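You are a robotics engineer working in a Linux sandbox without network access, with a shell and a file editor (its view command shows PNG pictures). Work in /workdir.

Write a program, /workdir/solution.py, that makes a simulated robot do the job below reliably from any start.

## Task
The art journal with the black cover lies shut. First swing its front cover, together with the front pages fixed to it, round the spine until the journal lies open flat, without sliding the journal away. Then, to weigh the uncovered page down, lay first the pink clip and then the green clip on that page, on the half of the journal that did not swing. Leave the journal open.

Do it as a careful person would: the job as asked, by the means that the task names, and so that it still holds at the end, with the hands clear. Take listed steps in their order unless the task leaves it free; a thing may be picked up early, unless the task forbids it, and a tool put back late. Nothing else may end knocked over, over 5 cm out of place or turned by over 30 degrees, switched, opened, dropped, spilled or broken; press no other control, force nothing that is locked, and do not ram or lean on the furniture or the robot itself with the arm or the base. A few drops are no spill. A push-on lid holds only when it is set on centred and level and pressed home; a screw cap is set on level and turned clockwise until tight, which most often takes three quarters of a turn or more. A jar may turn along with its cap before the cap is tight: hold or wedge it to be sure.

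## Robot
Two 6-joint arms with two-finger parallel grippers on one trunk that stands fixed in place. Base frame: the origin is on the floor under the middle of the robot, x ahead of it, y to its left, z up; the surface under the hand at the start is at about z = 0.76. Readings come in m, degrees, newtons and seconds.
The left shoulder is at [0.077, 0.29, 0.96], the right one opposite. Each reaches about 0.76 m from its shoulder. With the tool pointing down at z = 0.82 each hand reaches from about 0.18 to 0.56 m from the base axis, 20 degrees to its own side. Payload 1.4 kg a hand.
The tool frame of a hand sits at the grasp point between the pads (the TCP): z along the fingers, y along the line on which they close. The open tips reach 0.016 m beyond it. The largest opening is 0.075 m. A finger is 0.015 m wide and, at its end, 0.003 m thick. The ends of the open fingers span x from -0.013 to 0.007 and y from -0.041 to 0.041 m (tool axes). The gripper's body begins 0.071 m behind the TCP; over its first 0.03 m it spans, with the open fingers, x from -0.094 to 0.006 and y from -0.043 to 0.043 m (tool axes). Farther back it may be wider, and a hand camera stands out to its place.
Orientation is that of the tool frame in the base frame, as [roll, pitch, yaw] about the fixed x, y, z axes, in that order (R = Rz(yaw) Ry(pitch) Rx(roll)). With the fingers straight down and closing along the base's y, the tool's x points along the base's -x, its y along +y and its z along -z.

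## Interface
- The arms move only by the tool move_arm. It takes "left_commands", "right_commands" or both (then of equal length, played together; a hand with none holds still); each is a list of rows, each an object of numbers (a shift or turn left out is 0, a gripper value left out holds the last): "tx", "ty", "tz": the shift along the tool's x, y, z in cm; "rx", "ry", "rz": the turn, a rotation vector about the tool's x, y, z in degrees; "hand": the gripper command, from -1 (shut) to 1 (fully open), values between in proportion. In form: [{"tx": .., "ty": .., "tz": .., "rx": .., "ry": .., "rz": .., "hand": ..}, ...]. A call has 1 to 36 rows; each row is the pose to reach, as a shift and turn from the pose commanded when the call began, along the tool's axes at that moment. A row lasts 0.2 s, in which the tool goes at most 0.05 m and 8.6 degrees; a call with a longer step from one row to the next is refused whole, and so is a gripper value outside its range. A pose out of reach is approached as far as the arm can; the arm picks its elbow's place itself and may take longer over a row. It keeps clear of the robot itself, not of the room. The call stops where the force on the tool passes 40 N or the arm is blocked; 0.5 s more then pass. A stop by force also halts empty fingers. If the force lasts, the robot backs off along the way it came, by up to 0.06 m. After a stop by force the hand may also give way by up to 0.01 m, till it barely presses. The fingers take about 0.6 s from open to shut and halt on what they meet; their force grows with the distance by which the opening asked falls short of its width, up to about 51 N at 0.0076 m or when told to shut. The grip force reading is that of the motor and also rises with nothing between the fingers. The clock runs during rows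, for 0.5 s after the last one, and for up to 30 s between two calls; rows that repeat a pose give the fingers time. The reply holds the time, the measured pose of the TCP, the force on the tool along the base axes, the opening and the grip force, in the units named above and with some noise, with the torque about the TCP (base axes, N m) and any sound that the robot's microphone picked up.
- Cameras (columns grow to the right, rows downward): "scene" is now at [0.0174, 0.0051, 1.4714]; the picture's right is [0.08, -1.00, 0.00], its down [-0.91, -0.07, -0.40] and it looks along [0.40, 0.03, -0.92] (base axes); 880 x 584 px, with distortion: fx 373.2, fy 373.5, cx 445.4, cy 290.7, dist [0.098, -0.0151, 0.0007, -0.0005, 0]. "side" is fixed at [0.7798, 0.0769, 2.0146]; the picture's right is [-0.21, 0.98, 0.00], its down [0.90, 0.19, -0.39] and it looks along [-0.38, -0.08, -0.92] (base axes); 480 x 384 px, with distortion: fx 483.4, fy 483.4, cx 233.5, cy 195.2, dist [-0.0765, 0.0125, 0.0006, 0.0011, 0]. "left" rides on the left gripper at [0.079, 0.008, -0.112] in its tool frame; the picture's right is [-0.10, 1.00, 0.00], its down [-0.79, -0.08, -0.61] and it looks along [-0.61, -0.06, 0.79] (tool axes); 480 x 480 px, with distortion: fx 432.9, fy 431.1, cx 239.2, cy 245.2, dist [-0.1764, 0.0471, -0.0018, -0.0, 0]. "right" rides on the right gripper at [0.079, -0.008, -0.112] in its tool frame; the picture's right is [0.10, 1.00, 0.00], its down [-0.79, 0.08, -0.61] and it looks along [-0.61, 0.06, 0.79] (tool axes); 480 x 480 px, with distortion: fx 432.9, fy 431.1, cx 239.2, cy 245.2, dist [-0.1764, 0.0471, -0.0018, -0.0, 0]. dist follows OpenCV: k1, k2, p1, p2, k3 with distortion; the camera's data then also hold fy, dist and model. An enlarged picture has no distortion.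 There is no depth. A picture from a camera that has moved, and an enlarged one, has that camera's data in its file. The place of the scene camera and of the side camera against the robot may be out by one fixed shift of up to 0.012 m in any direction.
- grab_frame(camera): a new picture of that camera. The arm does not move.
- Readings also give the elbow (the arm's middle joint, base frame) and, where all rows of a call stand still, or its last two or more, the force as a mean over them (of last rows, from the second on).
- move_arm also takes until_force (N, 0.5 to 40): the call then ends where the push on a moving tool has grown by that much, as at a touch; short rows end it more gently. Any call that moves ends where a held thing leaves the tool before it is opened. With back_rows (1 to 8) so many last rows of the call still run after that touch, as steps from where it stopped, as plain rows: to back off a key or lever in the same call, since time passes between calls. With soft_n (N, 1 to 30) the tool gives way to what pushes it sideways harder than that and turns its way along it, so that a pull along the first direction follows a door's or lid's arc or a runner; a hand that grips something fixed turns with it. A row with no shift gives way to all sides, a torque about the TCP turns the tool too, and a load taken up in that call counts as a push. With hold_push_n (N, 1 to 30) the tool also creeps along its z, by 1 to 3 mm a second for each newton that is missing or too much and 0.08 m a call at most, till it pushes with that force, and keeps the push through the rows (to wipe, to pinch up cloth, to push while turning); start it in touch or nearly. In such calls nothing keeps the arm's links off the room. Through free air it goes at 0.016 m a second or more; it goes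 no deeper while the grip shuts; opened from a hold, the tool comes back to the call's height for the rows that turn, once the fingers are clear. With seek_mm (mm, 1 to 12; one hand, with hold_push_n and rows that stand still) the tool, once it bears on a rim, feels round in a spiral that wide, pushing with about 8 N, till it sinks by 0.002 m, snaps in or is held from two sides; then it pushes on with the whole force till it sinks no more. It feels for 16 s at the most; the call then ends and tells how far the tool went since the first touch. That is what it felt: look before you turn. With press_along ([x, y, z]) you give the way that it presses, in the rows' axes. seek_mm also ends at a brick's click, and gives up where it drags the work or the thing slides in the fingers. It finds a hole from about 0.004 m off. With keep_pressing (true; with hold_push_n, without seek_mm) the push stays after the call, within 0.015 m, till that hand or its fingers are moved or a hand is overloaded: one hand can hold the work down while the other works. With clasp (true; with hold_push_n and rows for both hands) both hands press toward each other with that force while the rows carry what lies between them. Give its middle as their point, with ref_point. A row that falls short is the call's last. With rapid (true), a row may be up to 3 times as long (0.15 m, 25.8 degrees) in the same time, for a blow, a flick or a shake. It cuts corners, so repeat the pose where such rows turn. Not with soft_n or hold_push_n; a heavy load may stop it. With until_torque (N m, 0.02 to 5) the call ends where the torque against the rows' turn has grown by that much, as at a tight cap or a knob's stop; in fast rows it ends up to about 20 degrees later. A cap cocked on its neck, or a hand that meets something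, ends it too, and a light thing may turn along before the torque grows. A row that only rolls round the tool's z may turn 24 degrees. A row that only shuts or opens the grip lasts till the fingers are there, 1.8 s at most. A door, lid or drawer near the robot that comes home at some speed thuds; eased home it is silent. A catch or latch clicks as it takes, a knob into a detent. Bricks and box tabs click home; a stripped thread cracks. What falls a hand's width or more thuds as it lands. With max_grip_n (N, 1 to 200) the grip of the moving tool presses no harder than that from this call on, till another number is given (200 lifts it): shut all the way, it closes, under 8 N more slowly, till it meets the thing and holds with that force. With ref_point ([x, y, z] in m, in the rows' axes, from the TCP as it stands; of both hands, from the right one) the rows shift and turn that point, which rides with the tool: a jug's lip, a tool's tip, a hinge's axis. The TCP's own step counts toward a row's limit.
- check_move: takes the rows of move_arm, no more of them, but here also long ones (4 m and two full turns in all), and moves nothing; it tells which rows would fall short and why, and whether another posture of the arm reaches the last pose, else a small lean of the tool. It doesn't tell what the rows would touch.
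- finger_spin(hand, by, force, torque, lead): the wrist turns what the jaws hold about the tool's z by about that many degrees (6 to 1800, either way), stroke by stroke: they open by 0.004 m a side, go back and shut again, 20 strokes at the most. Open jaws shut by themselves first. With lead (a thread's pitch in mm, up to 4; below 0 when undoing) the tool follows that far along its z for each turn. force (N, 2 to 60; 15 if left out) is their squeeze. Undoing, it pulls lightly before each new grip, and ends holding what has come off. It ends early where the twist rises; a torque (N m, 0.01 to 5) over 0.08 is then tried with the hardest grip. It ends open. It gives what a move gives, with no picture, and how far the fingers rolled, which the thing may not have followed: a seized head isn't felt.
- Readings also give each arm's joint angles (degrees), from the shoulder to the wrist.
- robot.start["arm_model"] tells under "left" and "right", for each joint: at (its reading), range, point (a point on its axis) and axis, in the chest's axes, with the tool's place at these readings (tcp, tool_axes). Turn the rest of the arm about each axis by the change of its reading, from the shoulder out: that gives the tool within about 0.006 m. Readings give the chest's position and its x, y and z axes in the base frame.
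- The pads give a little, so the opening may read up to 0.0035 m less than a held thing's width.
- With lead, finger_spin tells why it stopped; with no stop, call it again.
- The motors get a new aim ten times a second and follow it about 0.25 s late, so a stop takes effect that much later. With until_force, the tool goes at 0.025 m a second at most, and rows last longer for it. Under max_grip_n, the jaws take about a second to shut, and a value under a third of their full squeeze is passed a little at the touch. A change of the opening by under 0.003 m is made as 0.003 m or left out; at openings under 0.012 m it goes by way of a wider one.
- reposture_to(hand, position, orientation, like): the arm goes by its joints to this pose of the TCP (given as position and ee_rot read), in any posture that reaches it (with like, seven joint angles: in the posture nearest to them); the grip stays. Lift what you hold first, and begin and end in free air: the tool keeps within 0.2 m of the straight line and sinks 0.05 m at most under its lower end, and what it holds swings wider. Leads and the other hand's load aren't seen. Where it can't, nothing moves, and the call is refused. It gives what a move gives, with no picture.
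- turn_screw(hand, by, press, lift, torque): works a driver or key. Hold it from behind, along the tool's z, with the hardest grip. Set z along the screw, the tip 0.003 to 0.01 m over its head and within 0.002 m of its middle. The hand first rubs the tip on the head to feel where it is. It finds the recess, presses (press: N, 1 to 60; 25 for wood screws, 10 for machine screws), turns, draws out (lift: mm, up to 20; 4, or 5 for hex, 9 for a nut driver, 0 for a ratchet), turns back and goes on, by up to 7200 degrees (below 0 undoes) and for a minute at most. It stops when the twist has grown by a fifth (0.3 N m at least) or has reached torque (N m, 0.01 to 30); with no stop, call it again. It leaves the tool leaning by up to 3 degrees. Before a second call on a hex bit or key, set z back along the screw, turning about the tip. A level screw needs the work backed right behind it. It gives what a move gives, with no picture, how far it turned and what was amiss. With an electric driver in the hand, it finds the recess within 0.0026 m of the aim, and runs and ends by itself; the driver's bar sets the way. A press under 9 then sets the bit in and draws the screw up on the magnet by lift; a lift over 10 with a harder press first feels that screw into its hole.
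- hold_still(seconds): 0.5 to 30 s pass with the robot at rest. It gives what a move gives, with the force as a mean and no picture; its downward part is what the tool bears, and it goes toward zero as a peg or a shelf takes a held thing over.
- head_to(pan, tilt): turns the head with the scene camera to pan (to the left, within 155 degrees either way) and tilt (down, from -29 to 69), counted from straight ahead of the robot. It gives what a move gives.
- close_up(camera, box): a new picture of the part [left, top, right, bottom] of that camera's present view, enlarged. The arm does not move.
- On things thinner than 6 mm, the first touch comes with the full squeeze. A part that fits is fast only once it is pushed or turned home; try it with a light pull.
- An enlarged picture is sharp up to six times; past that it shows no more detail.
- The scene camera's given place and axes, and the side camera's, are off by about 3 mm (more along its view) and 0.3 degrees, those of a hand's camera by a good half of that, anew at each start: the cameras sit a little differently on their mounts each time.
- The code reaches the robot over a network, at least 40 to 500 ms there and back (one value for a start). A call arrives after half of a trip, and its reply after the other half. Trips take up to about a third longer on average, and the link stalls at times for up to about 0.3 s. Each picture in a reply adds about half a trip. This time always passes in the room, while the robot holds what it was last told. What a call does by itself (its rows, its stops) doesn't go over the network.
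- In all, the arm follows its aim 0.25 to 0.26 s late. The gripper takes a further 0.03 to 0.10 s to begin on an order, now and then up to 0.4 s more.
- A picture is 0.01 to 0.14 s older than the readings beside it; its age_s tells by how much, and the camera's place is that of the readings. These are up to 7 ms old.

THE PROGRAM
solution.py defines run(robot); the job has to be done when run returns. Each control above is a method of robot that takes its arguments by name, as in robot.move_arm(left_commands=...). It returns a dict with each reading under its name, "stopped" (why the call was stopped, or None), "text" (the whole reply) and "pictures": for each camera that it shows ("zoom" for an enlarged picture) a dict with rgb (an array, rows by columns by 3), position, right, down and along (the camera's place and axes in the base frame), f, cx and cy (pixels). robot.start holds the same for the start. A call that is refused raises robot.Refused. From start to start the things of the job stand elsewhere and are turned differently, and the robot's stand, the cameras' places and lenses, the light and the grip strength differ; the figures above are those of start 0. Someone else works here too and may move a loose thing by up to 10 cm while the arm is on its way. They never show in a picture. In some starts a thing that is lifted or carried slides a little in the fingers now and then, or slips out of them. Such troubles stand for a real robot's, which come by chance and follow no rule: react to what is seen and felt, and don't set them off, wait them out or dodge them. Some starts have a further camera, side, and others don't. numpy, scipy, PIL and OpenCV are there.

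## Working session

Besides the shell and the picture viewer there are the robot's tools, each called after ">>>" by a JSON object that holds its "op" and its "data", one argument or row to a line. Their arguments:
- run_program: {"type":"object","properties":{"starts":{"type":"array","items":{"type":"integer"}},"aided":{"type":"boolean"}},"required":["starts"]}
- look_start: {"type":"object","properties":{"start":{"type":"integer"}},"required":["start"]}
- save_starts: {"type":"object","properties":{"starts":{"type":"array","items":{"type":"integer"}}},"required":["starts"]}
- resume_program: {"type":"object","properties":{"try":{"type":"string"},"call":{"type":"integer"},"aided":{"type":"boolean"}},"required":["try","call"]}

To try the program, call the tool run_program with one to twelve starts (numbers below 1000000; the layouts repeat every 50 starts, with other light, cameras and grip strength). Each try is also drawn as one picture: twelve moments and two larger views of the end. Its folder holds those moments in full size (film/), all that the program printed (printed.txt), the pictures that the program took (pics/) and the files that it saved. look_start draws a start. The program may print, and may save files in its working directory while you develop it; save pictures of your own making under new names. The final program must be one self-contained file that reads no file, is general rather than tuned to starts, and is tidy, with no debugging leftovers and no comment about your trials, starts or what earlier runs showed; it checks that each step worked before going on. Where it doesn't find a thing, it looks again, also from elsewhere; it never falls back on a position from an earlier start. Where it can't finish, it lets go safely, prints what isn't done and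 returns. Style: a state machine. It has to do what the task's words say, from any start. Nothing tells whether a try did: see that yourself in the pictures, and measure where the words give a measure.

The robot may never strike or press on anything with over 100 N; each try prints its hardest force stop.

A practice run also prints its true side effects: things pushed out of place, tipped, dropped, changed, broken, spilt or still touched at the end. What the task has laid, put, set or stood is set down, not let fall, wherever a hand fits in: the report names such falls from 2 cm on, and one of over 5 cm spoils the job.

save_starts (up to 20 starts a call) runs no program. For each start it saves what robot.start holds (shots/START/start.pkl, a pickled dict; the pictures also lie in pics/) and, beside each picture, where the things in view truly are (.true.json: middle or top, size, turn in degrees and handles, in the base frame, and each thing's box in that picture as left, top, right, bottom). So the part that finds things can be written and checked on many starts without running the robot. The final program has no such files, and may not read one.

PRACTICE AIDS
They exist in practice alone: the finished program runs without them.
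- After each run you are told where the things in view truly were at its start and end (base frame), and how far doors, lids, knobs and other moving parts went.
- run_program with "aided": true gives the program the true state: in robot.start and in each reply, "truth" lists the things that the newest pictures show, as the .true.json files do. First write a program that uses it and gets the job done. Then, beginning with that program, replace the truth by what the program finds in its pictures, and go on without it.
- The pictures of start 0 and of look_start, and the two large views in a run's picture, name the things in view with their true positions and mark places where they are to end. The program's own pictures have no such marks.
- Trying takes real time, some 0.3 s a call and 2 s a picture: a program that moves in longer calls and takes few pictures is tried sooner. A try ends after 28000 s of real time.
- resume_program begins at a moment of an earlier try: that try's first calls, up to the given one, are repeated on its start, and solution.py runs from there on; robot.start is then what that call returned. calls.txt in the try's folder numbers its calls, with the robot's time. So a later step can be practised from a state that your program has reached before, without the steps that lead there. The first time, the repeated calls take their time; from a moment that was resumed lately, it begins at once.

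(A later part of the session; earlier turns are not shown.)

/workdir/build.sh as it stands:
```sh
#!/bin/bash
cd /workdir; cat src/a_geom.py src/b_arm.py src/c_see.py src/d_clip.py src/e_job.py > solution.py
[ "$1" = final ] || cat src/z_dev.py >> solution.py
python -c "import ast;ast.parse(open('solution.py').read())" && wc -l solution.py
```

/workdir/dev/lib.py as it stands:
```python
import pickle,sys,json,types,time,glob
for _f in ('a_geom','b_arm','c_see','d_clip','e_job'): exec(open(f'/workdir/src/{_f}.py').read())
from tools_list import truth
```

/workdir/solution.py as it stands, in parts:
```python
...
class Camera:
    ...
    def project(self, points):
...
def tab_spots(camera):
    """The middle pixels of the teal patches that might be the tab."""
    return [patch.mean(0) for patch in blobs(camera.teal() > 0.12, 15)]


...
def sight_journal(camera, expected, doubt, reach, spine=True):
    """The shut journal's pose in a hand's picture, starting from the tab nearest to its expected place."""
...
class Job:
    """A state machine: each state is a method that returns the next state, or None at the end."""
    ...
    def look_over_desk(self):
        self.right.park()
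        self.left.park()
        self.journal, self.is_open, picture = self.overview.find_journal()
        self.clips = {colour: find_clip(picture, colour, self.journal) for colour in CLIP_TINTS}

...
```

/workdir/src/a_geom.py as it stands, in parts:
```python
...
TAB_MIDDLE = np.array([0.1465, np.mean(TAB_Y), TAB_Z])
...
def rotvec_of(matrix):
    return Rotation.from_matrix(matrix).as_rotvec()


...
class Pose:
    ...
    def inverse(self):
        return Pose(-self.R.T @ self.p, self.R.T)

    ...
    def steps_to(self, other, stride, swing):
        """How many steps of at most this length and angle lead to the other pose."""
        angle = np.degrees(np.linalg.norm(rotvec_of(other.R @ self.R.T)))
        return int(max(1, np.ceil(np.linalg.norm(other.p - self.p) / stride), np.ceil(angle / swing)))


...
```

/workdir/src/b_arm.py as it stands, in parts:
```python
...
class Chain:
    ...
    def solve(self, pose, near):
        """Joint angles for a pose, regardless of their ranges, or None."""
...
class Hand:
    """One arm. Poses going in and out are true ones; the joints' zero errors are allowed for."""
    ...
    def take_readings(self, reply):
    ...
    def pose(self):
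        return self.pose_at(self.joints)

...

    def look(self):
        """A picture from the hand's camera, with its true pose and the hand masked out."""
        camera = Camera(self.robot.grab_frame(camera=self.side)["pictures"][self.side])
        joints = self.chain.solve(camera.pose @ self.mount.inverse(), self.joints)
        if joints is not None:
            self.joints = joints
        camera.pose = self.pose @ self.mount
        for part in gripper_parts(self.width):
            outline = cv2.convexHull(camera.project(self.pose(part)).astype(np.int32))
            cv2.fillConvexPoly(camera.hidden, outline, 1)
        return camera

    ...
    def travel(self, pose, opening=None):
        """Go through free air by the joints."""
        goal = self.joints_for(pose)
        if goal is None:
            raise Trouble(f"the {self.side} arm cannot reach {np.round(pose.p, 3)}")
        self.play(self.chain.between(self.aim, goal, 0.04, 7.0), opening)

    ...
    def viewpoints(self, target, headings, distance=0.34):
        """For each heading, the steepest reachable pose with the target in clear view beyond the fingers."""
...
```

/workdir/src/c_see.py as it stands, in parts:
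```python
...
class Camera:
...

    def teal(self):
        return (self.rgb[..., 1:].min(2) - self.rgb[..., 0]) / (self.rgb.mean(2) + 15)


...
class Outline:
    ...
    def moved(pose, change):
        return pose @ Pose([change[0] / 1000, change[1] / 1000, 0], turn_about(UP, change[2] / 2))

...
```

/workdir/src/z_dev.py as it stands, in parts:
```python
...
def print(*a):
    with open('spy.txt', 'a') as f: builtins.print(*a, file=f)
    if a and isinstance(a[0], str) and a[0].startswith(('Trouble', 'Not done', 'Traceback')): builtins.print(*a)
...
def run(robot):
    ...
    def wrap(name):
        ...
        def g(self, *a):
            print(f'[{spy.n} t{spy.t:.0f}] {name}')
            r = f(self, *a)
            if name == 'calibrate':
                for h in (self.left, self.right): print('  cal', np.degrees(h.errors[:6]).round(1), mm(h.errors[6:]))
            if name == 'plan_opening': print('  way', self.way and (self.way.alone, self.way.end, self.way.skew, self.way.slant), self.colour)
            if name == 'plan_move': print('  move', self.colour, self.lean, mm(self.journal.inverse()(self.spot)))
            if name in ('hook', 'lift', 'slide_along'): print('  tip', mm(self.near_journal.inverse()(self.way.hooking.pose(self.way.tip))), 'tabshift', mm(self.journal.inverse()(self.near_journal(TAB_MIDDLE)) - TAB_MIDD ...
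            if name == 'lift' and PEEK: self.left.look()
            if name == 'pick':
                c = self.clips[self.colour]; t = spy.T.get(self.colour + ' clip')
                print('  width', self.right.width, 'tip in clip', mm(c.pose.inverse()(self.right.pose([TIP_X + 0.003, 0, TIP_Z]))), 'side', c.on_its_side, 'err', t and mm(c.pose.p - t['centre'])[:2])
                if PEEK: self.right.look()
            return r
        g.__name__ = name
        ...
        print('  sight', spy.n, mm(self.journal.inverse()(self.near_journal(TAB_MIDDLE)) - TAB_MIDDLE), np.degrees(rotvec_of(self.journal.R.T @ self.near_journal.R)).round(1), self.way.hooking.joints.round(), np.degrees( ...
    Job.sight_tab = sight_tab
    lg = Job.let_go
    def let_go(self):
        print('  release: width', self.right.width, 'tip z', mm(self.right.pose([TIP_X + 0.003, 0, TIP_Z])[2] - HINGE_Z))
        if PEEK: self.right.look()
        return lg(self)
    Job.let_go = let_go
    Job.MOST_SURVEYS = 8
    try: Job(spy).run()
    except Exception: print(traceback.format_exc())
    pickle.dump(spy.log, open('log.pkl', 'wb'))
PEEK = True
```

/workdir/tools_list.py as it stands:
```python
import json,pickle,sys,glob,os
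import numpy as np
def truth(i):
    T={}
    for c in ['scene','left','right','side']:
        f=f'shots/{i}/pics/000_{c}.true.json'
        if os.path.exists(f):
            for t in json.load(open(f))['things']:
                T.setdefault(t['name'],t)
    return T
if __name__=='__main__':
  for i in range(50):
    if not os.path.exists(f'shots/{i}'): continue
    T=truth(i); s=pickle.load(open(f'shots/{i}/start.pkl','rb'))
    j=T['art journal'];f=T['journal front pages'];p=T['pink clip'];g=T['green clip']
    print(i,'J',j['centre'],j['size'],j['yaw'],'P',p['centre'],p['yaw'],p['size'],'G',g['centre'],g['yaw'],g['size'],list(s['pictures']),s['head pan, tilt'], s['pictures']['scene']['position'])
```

View /workdir/v/m.png

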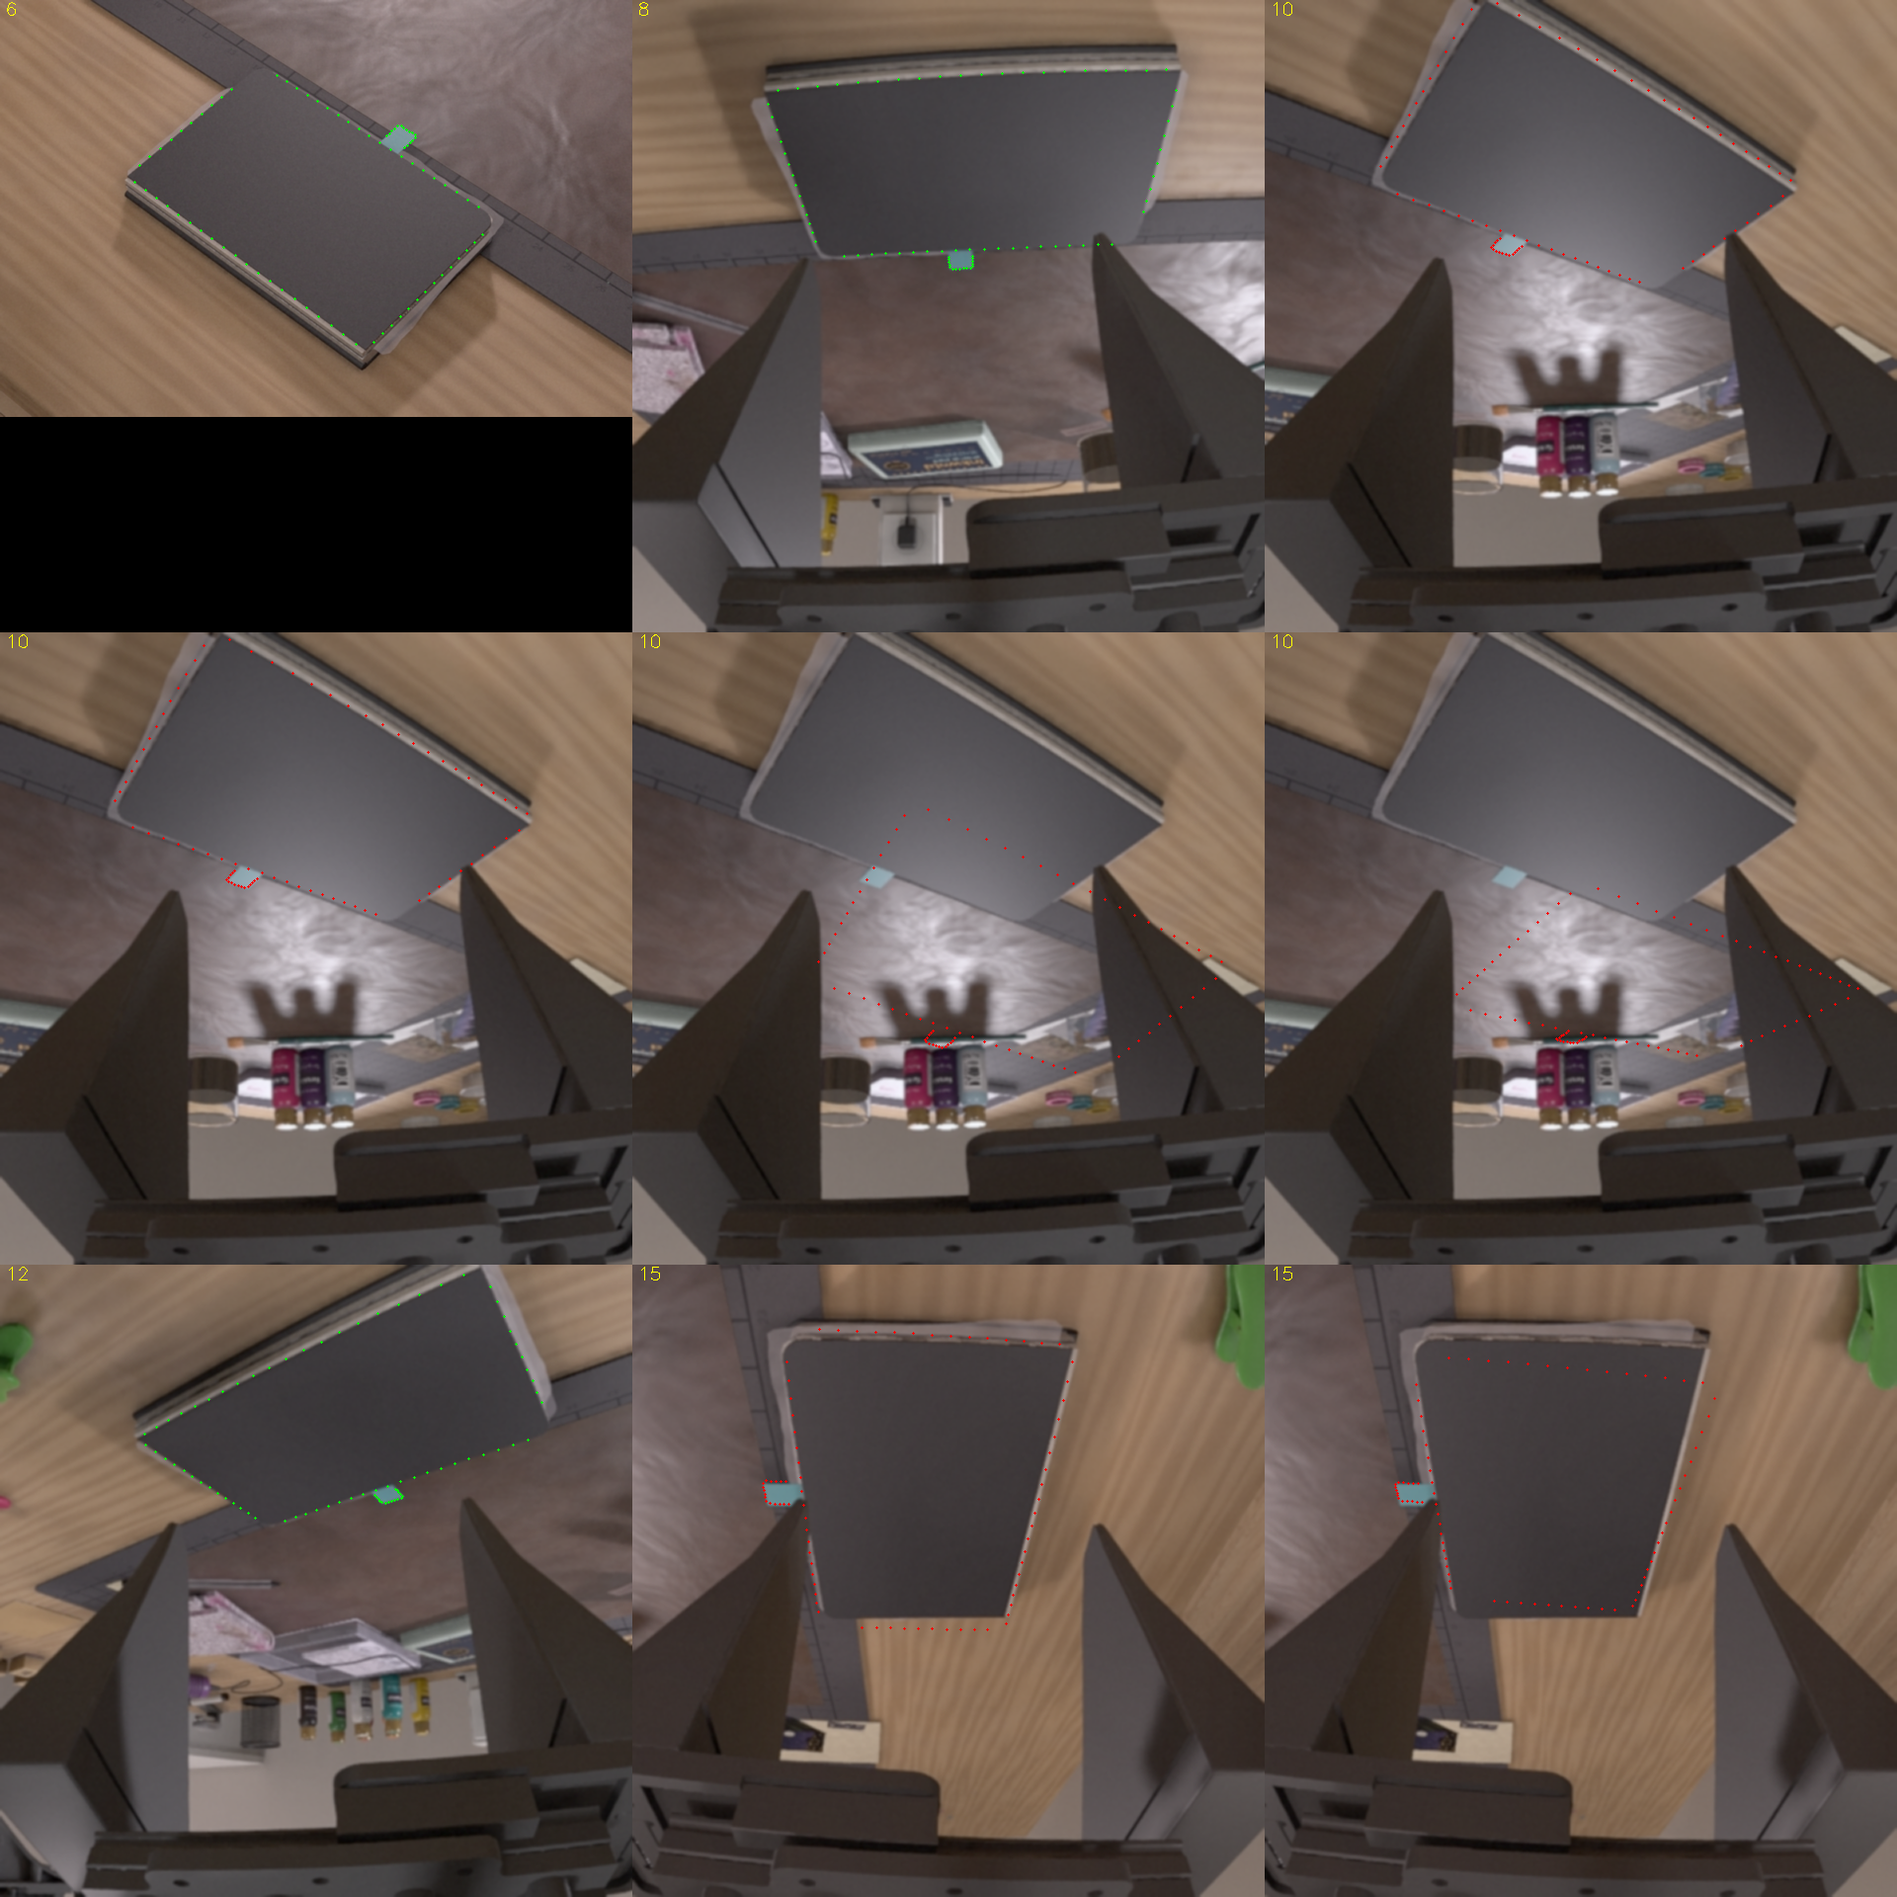

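```bash
cd /workdir; python dev/replay.py 027_start186 22 17; python - <<'E'
from PIL import Image
im=Image.open('/workdir/v/m.png'); im.crop((0,0,1280,640)).save('/workdir/v/m2.png')
E
```

```text
17 ok [14 11  4  9  5  4  5] tab [640.1 -57.  758.7] guess [636.2 -56.4 761.5] rot [-2.4 -4.   1.8]
19 ok [20 15 14  7  6  5  5] tab [671.  -45.5 794. ] guess [667.6 -52.  799.3] rot [-3.3 -1.8  2.9]
22 ok [20 20 14 10  6  5  5] tab [652.3 -60.9 780.8] guess [655.4 -60.8 777.1] rot [-1.3 -0.8  2.3]
```

View /workdir/v/m2.png

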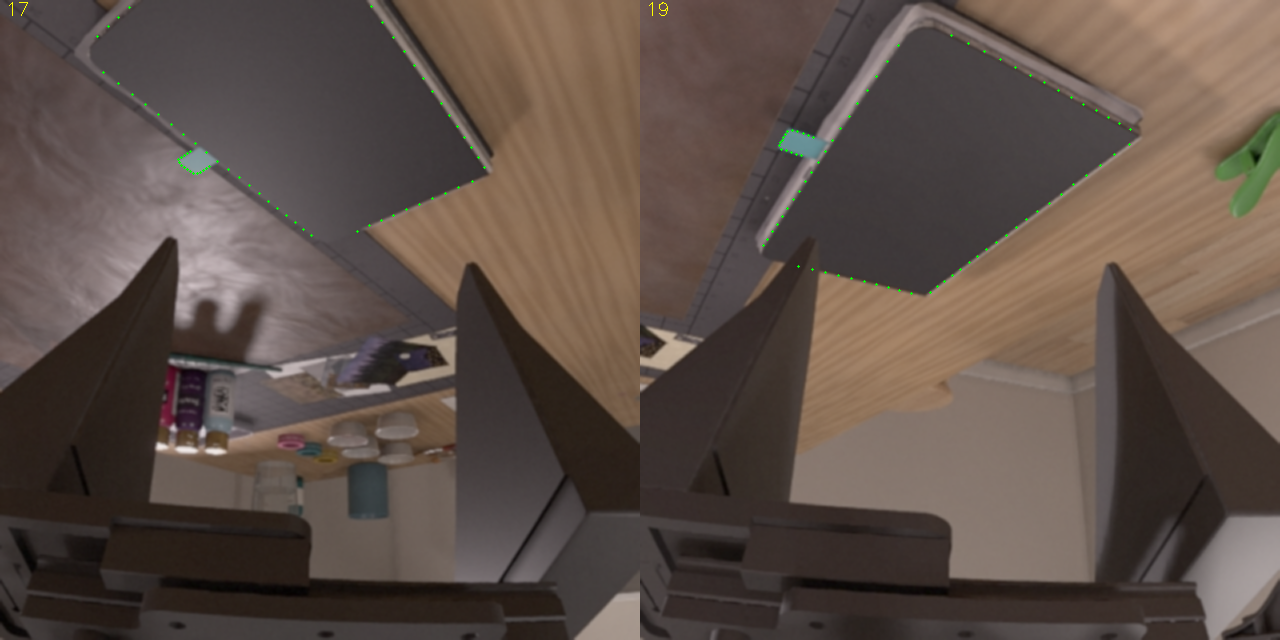

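```bash
cd /workdir; cat > /tmp/q.py <<'E'
exec(open('/workdir/dev/lib.py').read())
run='027_start186'
log=pickle.load(open(f'runs/{run}/log.pkl','rb'))
class R: start=log[0][2]
H=Hand(R,'right')
for k in list(range(13,21))+list(range(77,84)):
    n,kw,r=log[k]
    if n=='move_arm':
        side='right' if 'right_commands' in kw else 'left'
        print(k,side,len(kw[side+'_commands']),r['time'],np.round(r[side+'_position'],4),r[side+'_ee_rot'],r[side+'_wrist_force'],r[side+'_joint angles'], r['stopped'])
    elif n=='grab_frame':
        p=r['pictures'][kw['camera']]
        c=Camera(p); T=c.pose@H.mount.inverse()
        print(k,'grab',kw,r.get('time'),{a:b for a,b in p.items() if a in('age_s',)},T.p.round(4),Rotation.from_matrix(T.R).as_euler('xyz',degrees=True).round(1), [a for a in r.keys()])
        print(r['text'][:300])
E
python /tmp/q.py
```

```text
13 left 15 24.0 [0.2978 0.4119 0.9987] [179.9, 5.2, -155.2] [5.3, 1.1, 2.8] [-25.1, 2.8, 0.0, 96.8, 75.2, 90.1, -0.3] None
14 right 15 28.1 [ 0.5278 -0.068   0.954 ] [-179.5, 21.7, -134.7] [-9.9, -4.2, -3.1] [25.8, 56.1, 0.0, 27.6, 75.7, 83.4, -18.2] None
15 grab {'camera': 'right'} None {'age_s': 0.047} [ 0.5321 -0.0661  0.9547] [-179.3   22.6 -134.6] ['stopped', 'text', 'taken', 'truth', 'pictures']
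taken
16 right 6 30.9 [ 0.4809 -0.0026  0.9427] [179.8, 24.7, -175.1] [9.3, 6.5, 3.5] [36.9, 47.3, 0.0, 46.9, 64.4, 102.6, 29.5] None
17 grab {'camera': 'right'} None {'age_s': 0.023} [ 0.4816 -0.0019  0.9423] [ 179.6   24.9 -175.1] ['stopped', 'text', 'taken', 'truth', 'pictures']
taken
18 right 12 34.7 [ 0.5716 -0.1303  0.9388] [-177.2, 30.9, -103.8] [-11.8, -1.5, -2.9] [14.3, 58.0, 0.0, 28.6, 75.1, 64.5, -57.0] None
19 grab {'camera': 'right'} None {'age_s': 0.03} [ 0.5682 -0.1313  0.9253] [-179.7   30.  -104.8] ['stopped', 'text', 'taken', 'truth', 'pictures']
taken
20 right 15 39.4 [ 0.2994 -0.4118  1.0025] [-180.0, 5.6, 155.3] [5.4, -2.9, 2.5] [-24.9, 2.9, 0.0, 95.8, 75.7, 90.0, -0.2] None
77 left 15 134.7 [0.3007 0.4083 0.9936] [178.8, 6.4, -156.0] [4.5, 1.8, 1.3] [-23.5, 1.9, 0.0, 98.7, 72.9, 91.3, 0.5] None
78 right 15 138.6 [ 0.5126 -0.0495  0.9518] [-178.2, 23.0, -131.7] [-12.1, -6.0, -4.9] [28.6, 48.8, 0.0, 42.0, 66.9, 84.1, -18.2] None
79 grab {'camera': 'right'} None {'age_s': 0.027} [ 0.5136 -0.0489  0.9521] [-178.1   23.1 -131.5] ['stopped', 'text', 'taken', 'truth', 'pictures']
taken
80 right 6 141.2 [0.4674 0.0186 0.9362] [-179.8, 26.2, -172.1] [6.7, 5.6, 0.8] [40.1, 45.9, 0.0, 51.2, 60.4, 103.8, 29.5] None
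81 grab {'camera': 'right'} None {'age_s': 0.048} [0.4674 0.0187 0.9356] [-179.9   26.2 -172.1] ['stopped', 'text', 'taken', 'truth', 'pictures']
taken
82 right 12 145.2 [ 0.5565 -0.1146  0.9262] [-176.0, 31.0, -100.4] [-8.2, -1.8, -1.7] [16.5, 50.1, 0.0, 46.4, 64.5, 64.8, -57.7] None
83 grab {'camera': 'right'} None {'age_s': 0.045} [ 0.5577 -0.1148  0.9258] [-176.2   31.  -100.6] ['stopped', 'text', 'taken', 'truth', 'pictures']
taken
```

```bash
cd /workdir; cat > /tmp/q.py <<'E'
exec(open('/workdir/dev/lib.py').read())
rows=[]
for f in sorted(glob.glob('runs/01[7-9]*/log.pkl')+glob.glob('runs/02*/log.pkl')):
    log=pickle.load(open(f,'rb'))
    class R: start=log[0][2]
    H={s:Hand(R,s) for s in('left','right')}
    last=None
    for k,(n,kw,r) in enumerate(log):
        if n=='move_arm': last=(k,kw,r)
        elif n=='grab_frame' and kw['camera'] in H and last and last[0]==k-1:
            s=kw['camera']; h=H[s]; h.take_readings(last[2])
            p=r['pictures'][s]; axes=np.column_stack([p["right"], p["down"], p["along"]])
            T=Pose(p['position'],Rotation.from_matrix(axes).as_matrix())@h.mount.inverse()
            rows.append((np.linalg.norm(T.p-h.read.p)*1000,np.degrees(np.linalg.norm(rotvec_of(T.R@h.read.R.T))),f[5:-8],k,s,h.joints[2],len(last[1].get(s+'_commands',[])),p['age_s']))
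d=np.array([r[:2] for r in rows]); print(len(rows),np.percentile(d,[50,75,90,95,99],axis=0).round(2))
for r in sorted(rows,reverse=True)[:30]: print([round(x,2) if isinstance(x,float) else x for x in map(lambda v: float(v) if isinstance(v,np.floating) else v,r)])
E
python /tmp/q.py
```

```text
1142 [[0.96 0.1 ]
 [1.52 0.14]
 [2.   0.19]
 [2.32 0.24]
 [2.95 0.36]]
[13.92, 2.35, '027_start186', 19, 'right', 29.05, 12, 0.03]
[5.12, 0.59, '023_start86', 270, 'right', 41.05, 15, 0.03]
[4.71, 0.89, '027_start186', 15, 'right', 27.64, 15, 0.05]
[3.65, 0.34, '018_start128', 31, 'right', 132.3, 5, 0.1]
[3.6, 0.36, '023_start86', 247, 'right', 41.48, 15, 0.03]
[3.51, 0.33, '018_start128', 21, 'right', 140.15, 26, 0.1]
[3.49, 0.3, '018_start128', 35, 'right', 116.68, 5, 0.12]
[3.43, 0.32, '018_start128', 41, 'right', 121.82, 6, 0.12]
[3.26, 0.31, '018_start128', 24, 'right', 141.61, 3, 0.11]
[3.17, 0.25, '018_start152', 59, 'right', 108.02, 5, 0.11]
[2.99, 0.19, '019_start222', 60, 'right', 130.5, 3, 0.04]
[2.95, 0.22, '017_start110', 41, 'right', 110.99, 6, 0.04]
[2.95, 0.39, '027_start257', 30, 'right', 104.83, 5, 0.04]
[2.94, 0.33, '023_start36', 172, 'right', 39.33, 15, 0.03]
[2.9, 0.51, '023_start86', 155, 'right', 40.89, 15, 0.05]
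[2.81, 0.12, '027_start250', 24, 'right', 132.04, 3, 0.03]
[2.77, 0.21, '019_start216', 45, 'right', 99.48, 5, 0.1]
[2.77, 0.1, '027_start250', 21, 'right', 130.49, 26, 0.04]
[2.74, 0.34, '025_start86', 12, 'left', 40.33, 12, 0.02]
[2.71, 0.2, '019_start221', 57, 'right', 128.94, 5, 0.02]
[2.71, 0.53, '023_start36', 216, 'right', 39.62, 15, 0.04]
[2.68, 0.15, '027_start250', 40, 'right', 114.29, 6, 0.03]
[2.68, 0.13, '023_start36', 100, 'right', 45.15, 12, 0.03]
[2.67, 0.13, '017_start114', 42, 'right', 112.36, 6, 0.04]
[2.66, 0.15, '027_start274', 42, 'right', 145.92, 3, 0.02]
[2.66, 0.22, '018_start128', 69, 'right', 94.41, 4, 0.12]
[2.66, 0.12, '018_start152', 53, 'right', 100.48, 5, 0.11]
[2.63, 0.15, '017_start110', 21, 'right', 123.13, 26, 0.06]
[2.63, 0.17, '019_start209', 39, 'right', 130.29, 26, 0.07]
[2.63, 0.09, '023_start36', 278, 'right', 44.66, 12, 0.05]
```

```bash
cd /workdir; python - <<'E'
p='src/b_arm.py' if 'def look' in open('src/b_arm.py').read() else 'src/a_geom.py'
s=open(p).read()
old='''        """A picture from the hand's camera, with its true pose and the hand masked out."""
        camera = Camera(self.robot.grab_frame(camera=self.side)["pictures"][self.side])
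        joints = self.chain.solve(camera.pose @ self.mount.inverse(), self.joints)
'''
new='''        """A picture from the hand's camera once the arm is at rest, with its true pose and the hand masked out."""
        for _ in range(4):
            camera = Camera(self.robot.grab_frame(camera=self.side)["pictures"][self.side])
            tool = camera.pose @ self.mount.inverse()
            if self.read.steps_to(tool, 0.0035, 0.6) == 1:
                break
            self.take_readings(self.robot.hold_still(seconds=0.8))
        joints = self.chain.solve(tool, self.joints)
'''
assert old in s; s=s.replace(old,new); open(p,'w').write(s)
E
cat > /tmp/x_ring.py <<'E'

def run(robot):
    J=Job(robot); J.look_over_desk(); h=J.right
    for pose in h.viewpoints(J.journal([0.07,0,0]), [45,5,75,45]):
        h.travel(pose); out=[]
        print('elbow',h.joints.round())
        for i in range(5):
            c=Camera(robot.grab_frame(camera='right')['pictures']['right']); T=c.pose@h.mount.inverse()
            seen=sight_journal(c,J.journal,(0.03,0.1,0.1),0.02)
            sp=tab_spots(c); px=c.project(J.journal(TAB_MIDDLE))[0]
            print('  ',(T.p*1000).round(1),Rotation.from_matrix(T.R).as_euler('xyz',degrees=True).round(1),min((s-px for s in sp),key=np.linalg.norm).round(),seen and (seen(TAB_MIDDLE)*1000).round(1))
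E
./build.sh final; cat /tmp/x_ring.py >> solution.py
```

```text
1258 solution.py
```

>>> {"op": "run_program", "data": {
  "starts": [186],
  "aided": true
}}

```text
start 186: the program ran to its end; ended at 34 s after 30 calls; force stops 0; side effects: none; picture: runs/028_start186/film.png
truly, at the start (base frame, m): journal front pages middle [0.606, 0.002, 0.777], turned to -0.0 degrees (shut 0.0, open 183.0); pink clip middle [0.342, -0.135, 0.768], turned 159.0 degrees; art journal middle [0.609, 0.003, 0.767], turned -46.0 degrees; green clip middle [0.411, 0.015, 0.768], turned -123.0 degrees; pink clip jaw middle [0.339, -0.134, 0.778], turned to -0.0 degrees (shut 0.0, open 34.0); green clip jaw middle [0.409, 0.012, 0.778], turned to -0.0 degrees (shut 0.0, open 34.0); pen cap middle [0.471, -0.28, 0.769], turned -175.0 degrees; written journal page middle [0.606, 0.003, 0.773], turned to -0.0 degrees (shut 0.0, open 181.0); blank journal page middle [0.606, 0.003, 0.773], turned to -0.0 degrees (shut 0.0, open 181.0); kraft art board middle [0.302, -0.45, 0.761], turned -42.0 degrees; paint towel middle [0.51, -0.409, 0.774], its own corners [[0.541, -0.301, 0.766], [0.53, -0.304, 0.772], [0.519, -0.296, 0.776], [0.544, -0.306, 0.783]], 27% lying open
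truly, at the end (base frame, m): journal front pages middle [0.606, 0.002, 0.777], turned to -0.0 degrees (shut 0.0, open 183.0); pink clip middle [0.342, -0.135, 0.768], turned 159.0 degrees; art journal middle [0.609, 0.003, 0.767], turned -46.0 degrees; green clip middle [0.411, 0.015, 0.768], turned -123.0 degrees; written journal page middle [0.606, 0.003, 0.773], turned to -0.0 degrees (shut 0.0, open 181.0); blank journal page middle [0.606, 0.003, 0.773], turned to -0.0 degrees (shut 0.0, open 181.0); green clip jaw middle [0.409, 0.012, 0.778], turned to -0.0 degrees (shut 0.0, open 34.0); pink clip jaw middle [0.339, -0.134, 0.778], turned to -0.0 degrees (shut 0.0, open 34.0); ballpoint pen middle [0.539, -0.272, 0.768], turned -175.0 degrees; paint towel middle [0.51, -0.409, 0.774], its own corners [[0.541, -0.301, 0.766], [0.53, -0.304, 0.772], [0.519, -0.296, 0.776], [0.544, -0.306, 0.783]], 27% lying open; cling stamp middle [0.695, -0.418, 0.769], turned -135.0 degrees
truly, parts that move: journal front pages turns from 0 (shut) to 183 (open) degrees: -0 at the start, -0 to -0 on the way, -0 at the end; pink clip jaw turns from 0 (shut) to 34 (open) degrees: -0 at the start, -0 to -0 on the way, -0 at the end; green clip jaw turns from 0 (shut) to 34 (open) degrees: -0 at the start, -0 to -0 on the way, -0 at the end; written journal page turns from 0 (shut) to 181 (open) degrees: -0 at the start, -0 to -0 on the way, -0 at the end; blank journal page turns from 0 (shut) to 181 (open) degrees: -0 at the start, -0 to -0 on the way, -0 at the end; blue clip jaw turns from 0 (shut) to 34 (open) degrees: -0 at the start, -0 to -0 on the way, -0 at the end; stamp case lid turns from 0 (shut) to 175 (open) degrees: -0 at the start, -0 to -0 on the way, -0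 at the end
elbow [ 26.  56.  27.  76.  83. -18.]
   [530.5 -68.3 952.7] [-179.4   21.9 -134.7] [-12.  96.] [689.8 -27.2 831.1]
   [531.2 -68.2 952.9] [-179.4   22.1 -134.6] [-0. 62.] [678.2 -33.6 806.5]
   [532.3 -67.6 955.1] [-179.2   22.5 -134.6] [ 4. 47.] [673.1 -36.5 796.4]
   [532.4 -67.6 955.1] [-179.2   22.5 -134.6] [ 3. 47.] [673.3 -36.5 796.3]
   [532.4 -67.5 955. ] [-179.2   22.6 -134.6] [ 4. 47.] [673.3 -36.4 796.2]
elbow [ 37.  47.  47.  64. 103.  30.]
   [ 4.794e+02 -3.000e-01  9.419e+02] [ 179.9   25.1 -174.7] [ 13. -18.] [644.9 -53.3 766.6]
   [4.807e+02 7.000e-01 9.439e+02] [ 179.7   25.4 -174.8] [ 15. 156.] None
   [ 4.796e+02 -3.000e-01  9.419e+02] [ 179.9   25.1 -174.7] [ -2. 159.] None
   [ 4.796e+02 -3.000e-01  9.419e+02] [ 179.9   25.1 -174.7] [ -2. 159.] None
   [ 4.796e+02 -3.000e-01  9.418e+02] [ 179.9   25.1 -174.7] [ -2. 159.] None
elbow [ 14.  58.  31.  76.  65. -57.]
   [ 568.7 -131.   932.9] [-178.7   30.4 -104.4] [-24.  35.] [672.9 -45.1 795.6]
   [ 568.9 -131.1  933.9] [-178.5   30.5 -104.3] [-23.  33.] [672.  -45.8 794.5]
   [ 568.9 -131.1  933.9] [-178.5   30.5 -104.3] [-23.  33.] [672.  -45.7 794.5]
   [ 568.9 -131.1  933.9] [-178.5   30.5 -104.3] [-23.  33.] [672.  -45.7 794.5]
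   [ 568.9 -131.2  933.9] [-178.5   30.5 -104.3] [-23.  33.] [671.9 -45.8 794.5]
elbow [ 26.  55.  29.  77.  83. -18.]
   [522.9 -72.6 954. ] [ 179.9   20.5 -134.9] [ 4. 43.] [671.3 -37.5 795.7]
   [522.9 -72.7 953.8] [ 179.9   20.5 -134.9] [ 4. 44.] [671.7 -37.3 796.2]
   [522.9 -72.7 953.8] [ 179.9   20.5 -134.9] [ 4. 44.] [671.7 -37.3 796.2]
   [522.7 -72.7 953.8] [ 179.9   20.5 -134.9] [ 4. 44.] [671.7 -37.3 796.2]
   [522.7 -72.7 953.8] [ 179.9   20.5 -134.9] [ 4. 44.] [671.7 -37.4 796.2]
```

```bash
cd /workdir; cat > /tmp/q.py <<'E'
import cv2,glob,numpy as np
fs=sorted(glob.glob('runs/028_start186/pics/*_right.png')); print(len(fs))
ims=[cv2.GaussianBlur(cv2.imread(f).astype(np.float32),(0,0),0.8).mean(2) for f in fs]
for f,a,b in zip(fs[1:],ims,ims[1:]):
    h=190; w=cv2.createHanningWindow((480,h),cv2.CV_32F)
    s,r=cv2.phaseCorrelate(a[:h].copy(),b[:h].copy(),w)
    d=np.abs(cv2.GaussianBlur(a-b,(0,0),1.5))
    print(f[-14:],np.round(s,1),round(r,2),np.percentile(d,[50,99,99.8]).round(1))
a=ims[-1]
for s in (0.5,1,2,3,5):
    b=cv2.warpAffine(ims[-2],np.float32([[1,0,0],[0,1,s]]),(480,480),borderMode=cv2.BORDER_REPLICATE); b[190:]=ims[-2][190:]
    d=np.abs(cv2.GaussianBlur(a-b,(0,0),1.5)); print(s,np.round(cv2.phaseCorrelate(a[:h].copy(),b[:h].copy(),w)[0],1),np.percentile(d,[50,99,99.8]).round(1))
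E
python /tmp/q.py
```

```text
21
/010_right.png [-136.7  -31.8] 0.12 [16.3 63.7 76.9]
/011_right.png [ 11.  -38.1] 0.33 [  6.4  70.  103.9]
/012_right.png [  6.  -20.1] 0.62 [ 5.4 60.4 87.7]
/013_right.png [ 0. -0.] 0.94 [3.4 6.7 7.8]
/014_right.png [ 0.  -0.1] 0.95 [1.1 2.4 3.5]
/017_right.png [7.3 4.5] 0.03 [ 11.6  92.1 114.2]
/018_right.png [ 9.9 31.6] 0.38 [  7.8  85.1 144.4]
/019_right.png [ 4.3 12.9] 0.64 [  5.7  69.3 100.7]
/020_right.png [0.  0.2] 0.99 [1.5 4.2 5.1]
/021_right.png [0.1 0.1] 0.96 [ 5.2 13.5 15.4]
/024_right.png [43.1  7.4] 0.03 [13.7 84.6 94.2]
/025_right.png [ 1.9 -3.3] 0.93 [ 5.2 25.8 41.9]
/026_right.png [-0. -0.] 0.99 [ 8.6 18.5 20.1]
/027_right.png [ 0.1 -0. ] 1.0 [ 9.2 19.7 21.5]
/028_right.png [0.1 0.1] 1.0 [3.4 7.4 8.2]
/031_right.png [-5.5 47.9] 0.06 [ 7.4 73.4 88.4]
/032_right.png [-0.3  1.1] 0.79 [ 2.8  9.7 17.8]
/033_right.png [-0.1  0. ] 0.92 [3.6 6.7 7.9]
/034_right.png [-0.1  0.1] 0.93 [0.9 2.1 2.6]
/035_right.png [-0.1  0. ] 0.92 [0.4 1.3 2.3]
0.5 [0.1 0.2] [0.4 2.4 5. ]
1 [0.1 1. ] [0.4 4.6 9.6]
2 [0.1 2. ] [ 0.4  9.1 18.8]
3 [0.1 3. ] [ 0.4 13.3 27.1]
5 [0.1 4.9] [ 0.5 21.4 39.5]
```

```bash
cd /workdir; python - <<'E'
p='src/b_arm.py'
s=open(p).read()
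old=s[s.index('    def look(self):'):s.index('        if joints is not None:\n            self.joints = joints\n        camera.pose')]
new='''    def still_picture(self):
        """A picture from the hand's camera once it has stopped swaying, which the motors' readings do not show."""
        camera = None
        for _ in range(6):
            earlier, camera = camera, Camera(self.robot.grab_frame(camera=self.side)["pictures"][self.side])
            if earlier is not None and camera.sway_since(earlier) < 2.0:
                break
        return camera

    def look(self):
        """A picture from the hand's camera, with its true pose and the hand masked out."""
        camera = self.still_picture()
        joints = self.chain.solve(camera.pose @ self.mount.inverse(), self.joints)
'''
s=s.replace(old,new); open(p,'w').write(s)
p='src/c_see.py'
s=open(p).read()
old='''    def teal(self):
'''
new='''    def sway_since(self, earlier):
        """By how many pixels the upper part of the view, beyond the fingers, has moved."""
        before, now = (camera.rgb[:self.size[1] * 2 // 5].mean(2) for camera in (earlier, self))
        shift, match = cv2.phaseCorrelate(before, now, cv2.createHanningWindow(now.shape[::-1], cv2.CV_32F))
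        return np.hypot(*shift) if match > 0.25 else np.inf

    def teal(self):
'''
assert old in s; s=s.replace(old,new); open(p,'w').write(s)
p='src/z_dev.py'
s=open(p).read()
s=s.replace("    Job.MOST_SURVEYS = 8\n","""    sw = Camera.sway_since
    def sway_since(self, earlier):
        r = sw(self, earlier); print('  sway', spy.n, round(float(r), 1)); return r
    Camera.sway_since = sway_since
    Job.MOST_SURVEYS = 8
""").replace("PEEK = True","PEEK = False").replace("if PEEK: self.right.look()\n        return lg","spy.grab_frame(camera='right')\n        return lg")
open(p,'w').write(s)
E
./build.sh
```

```text
1341 solution.py
```

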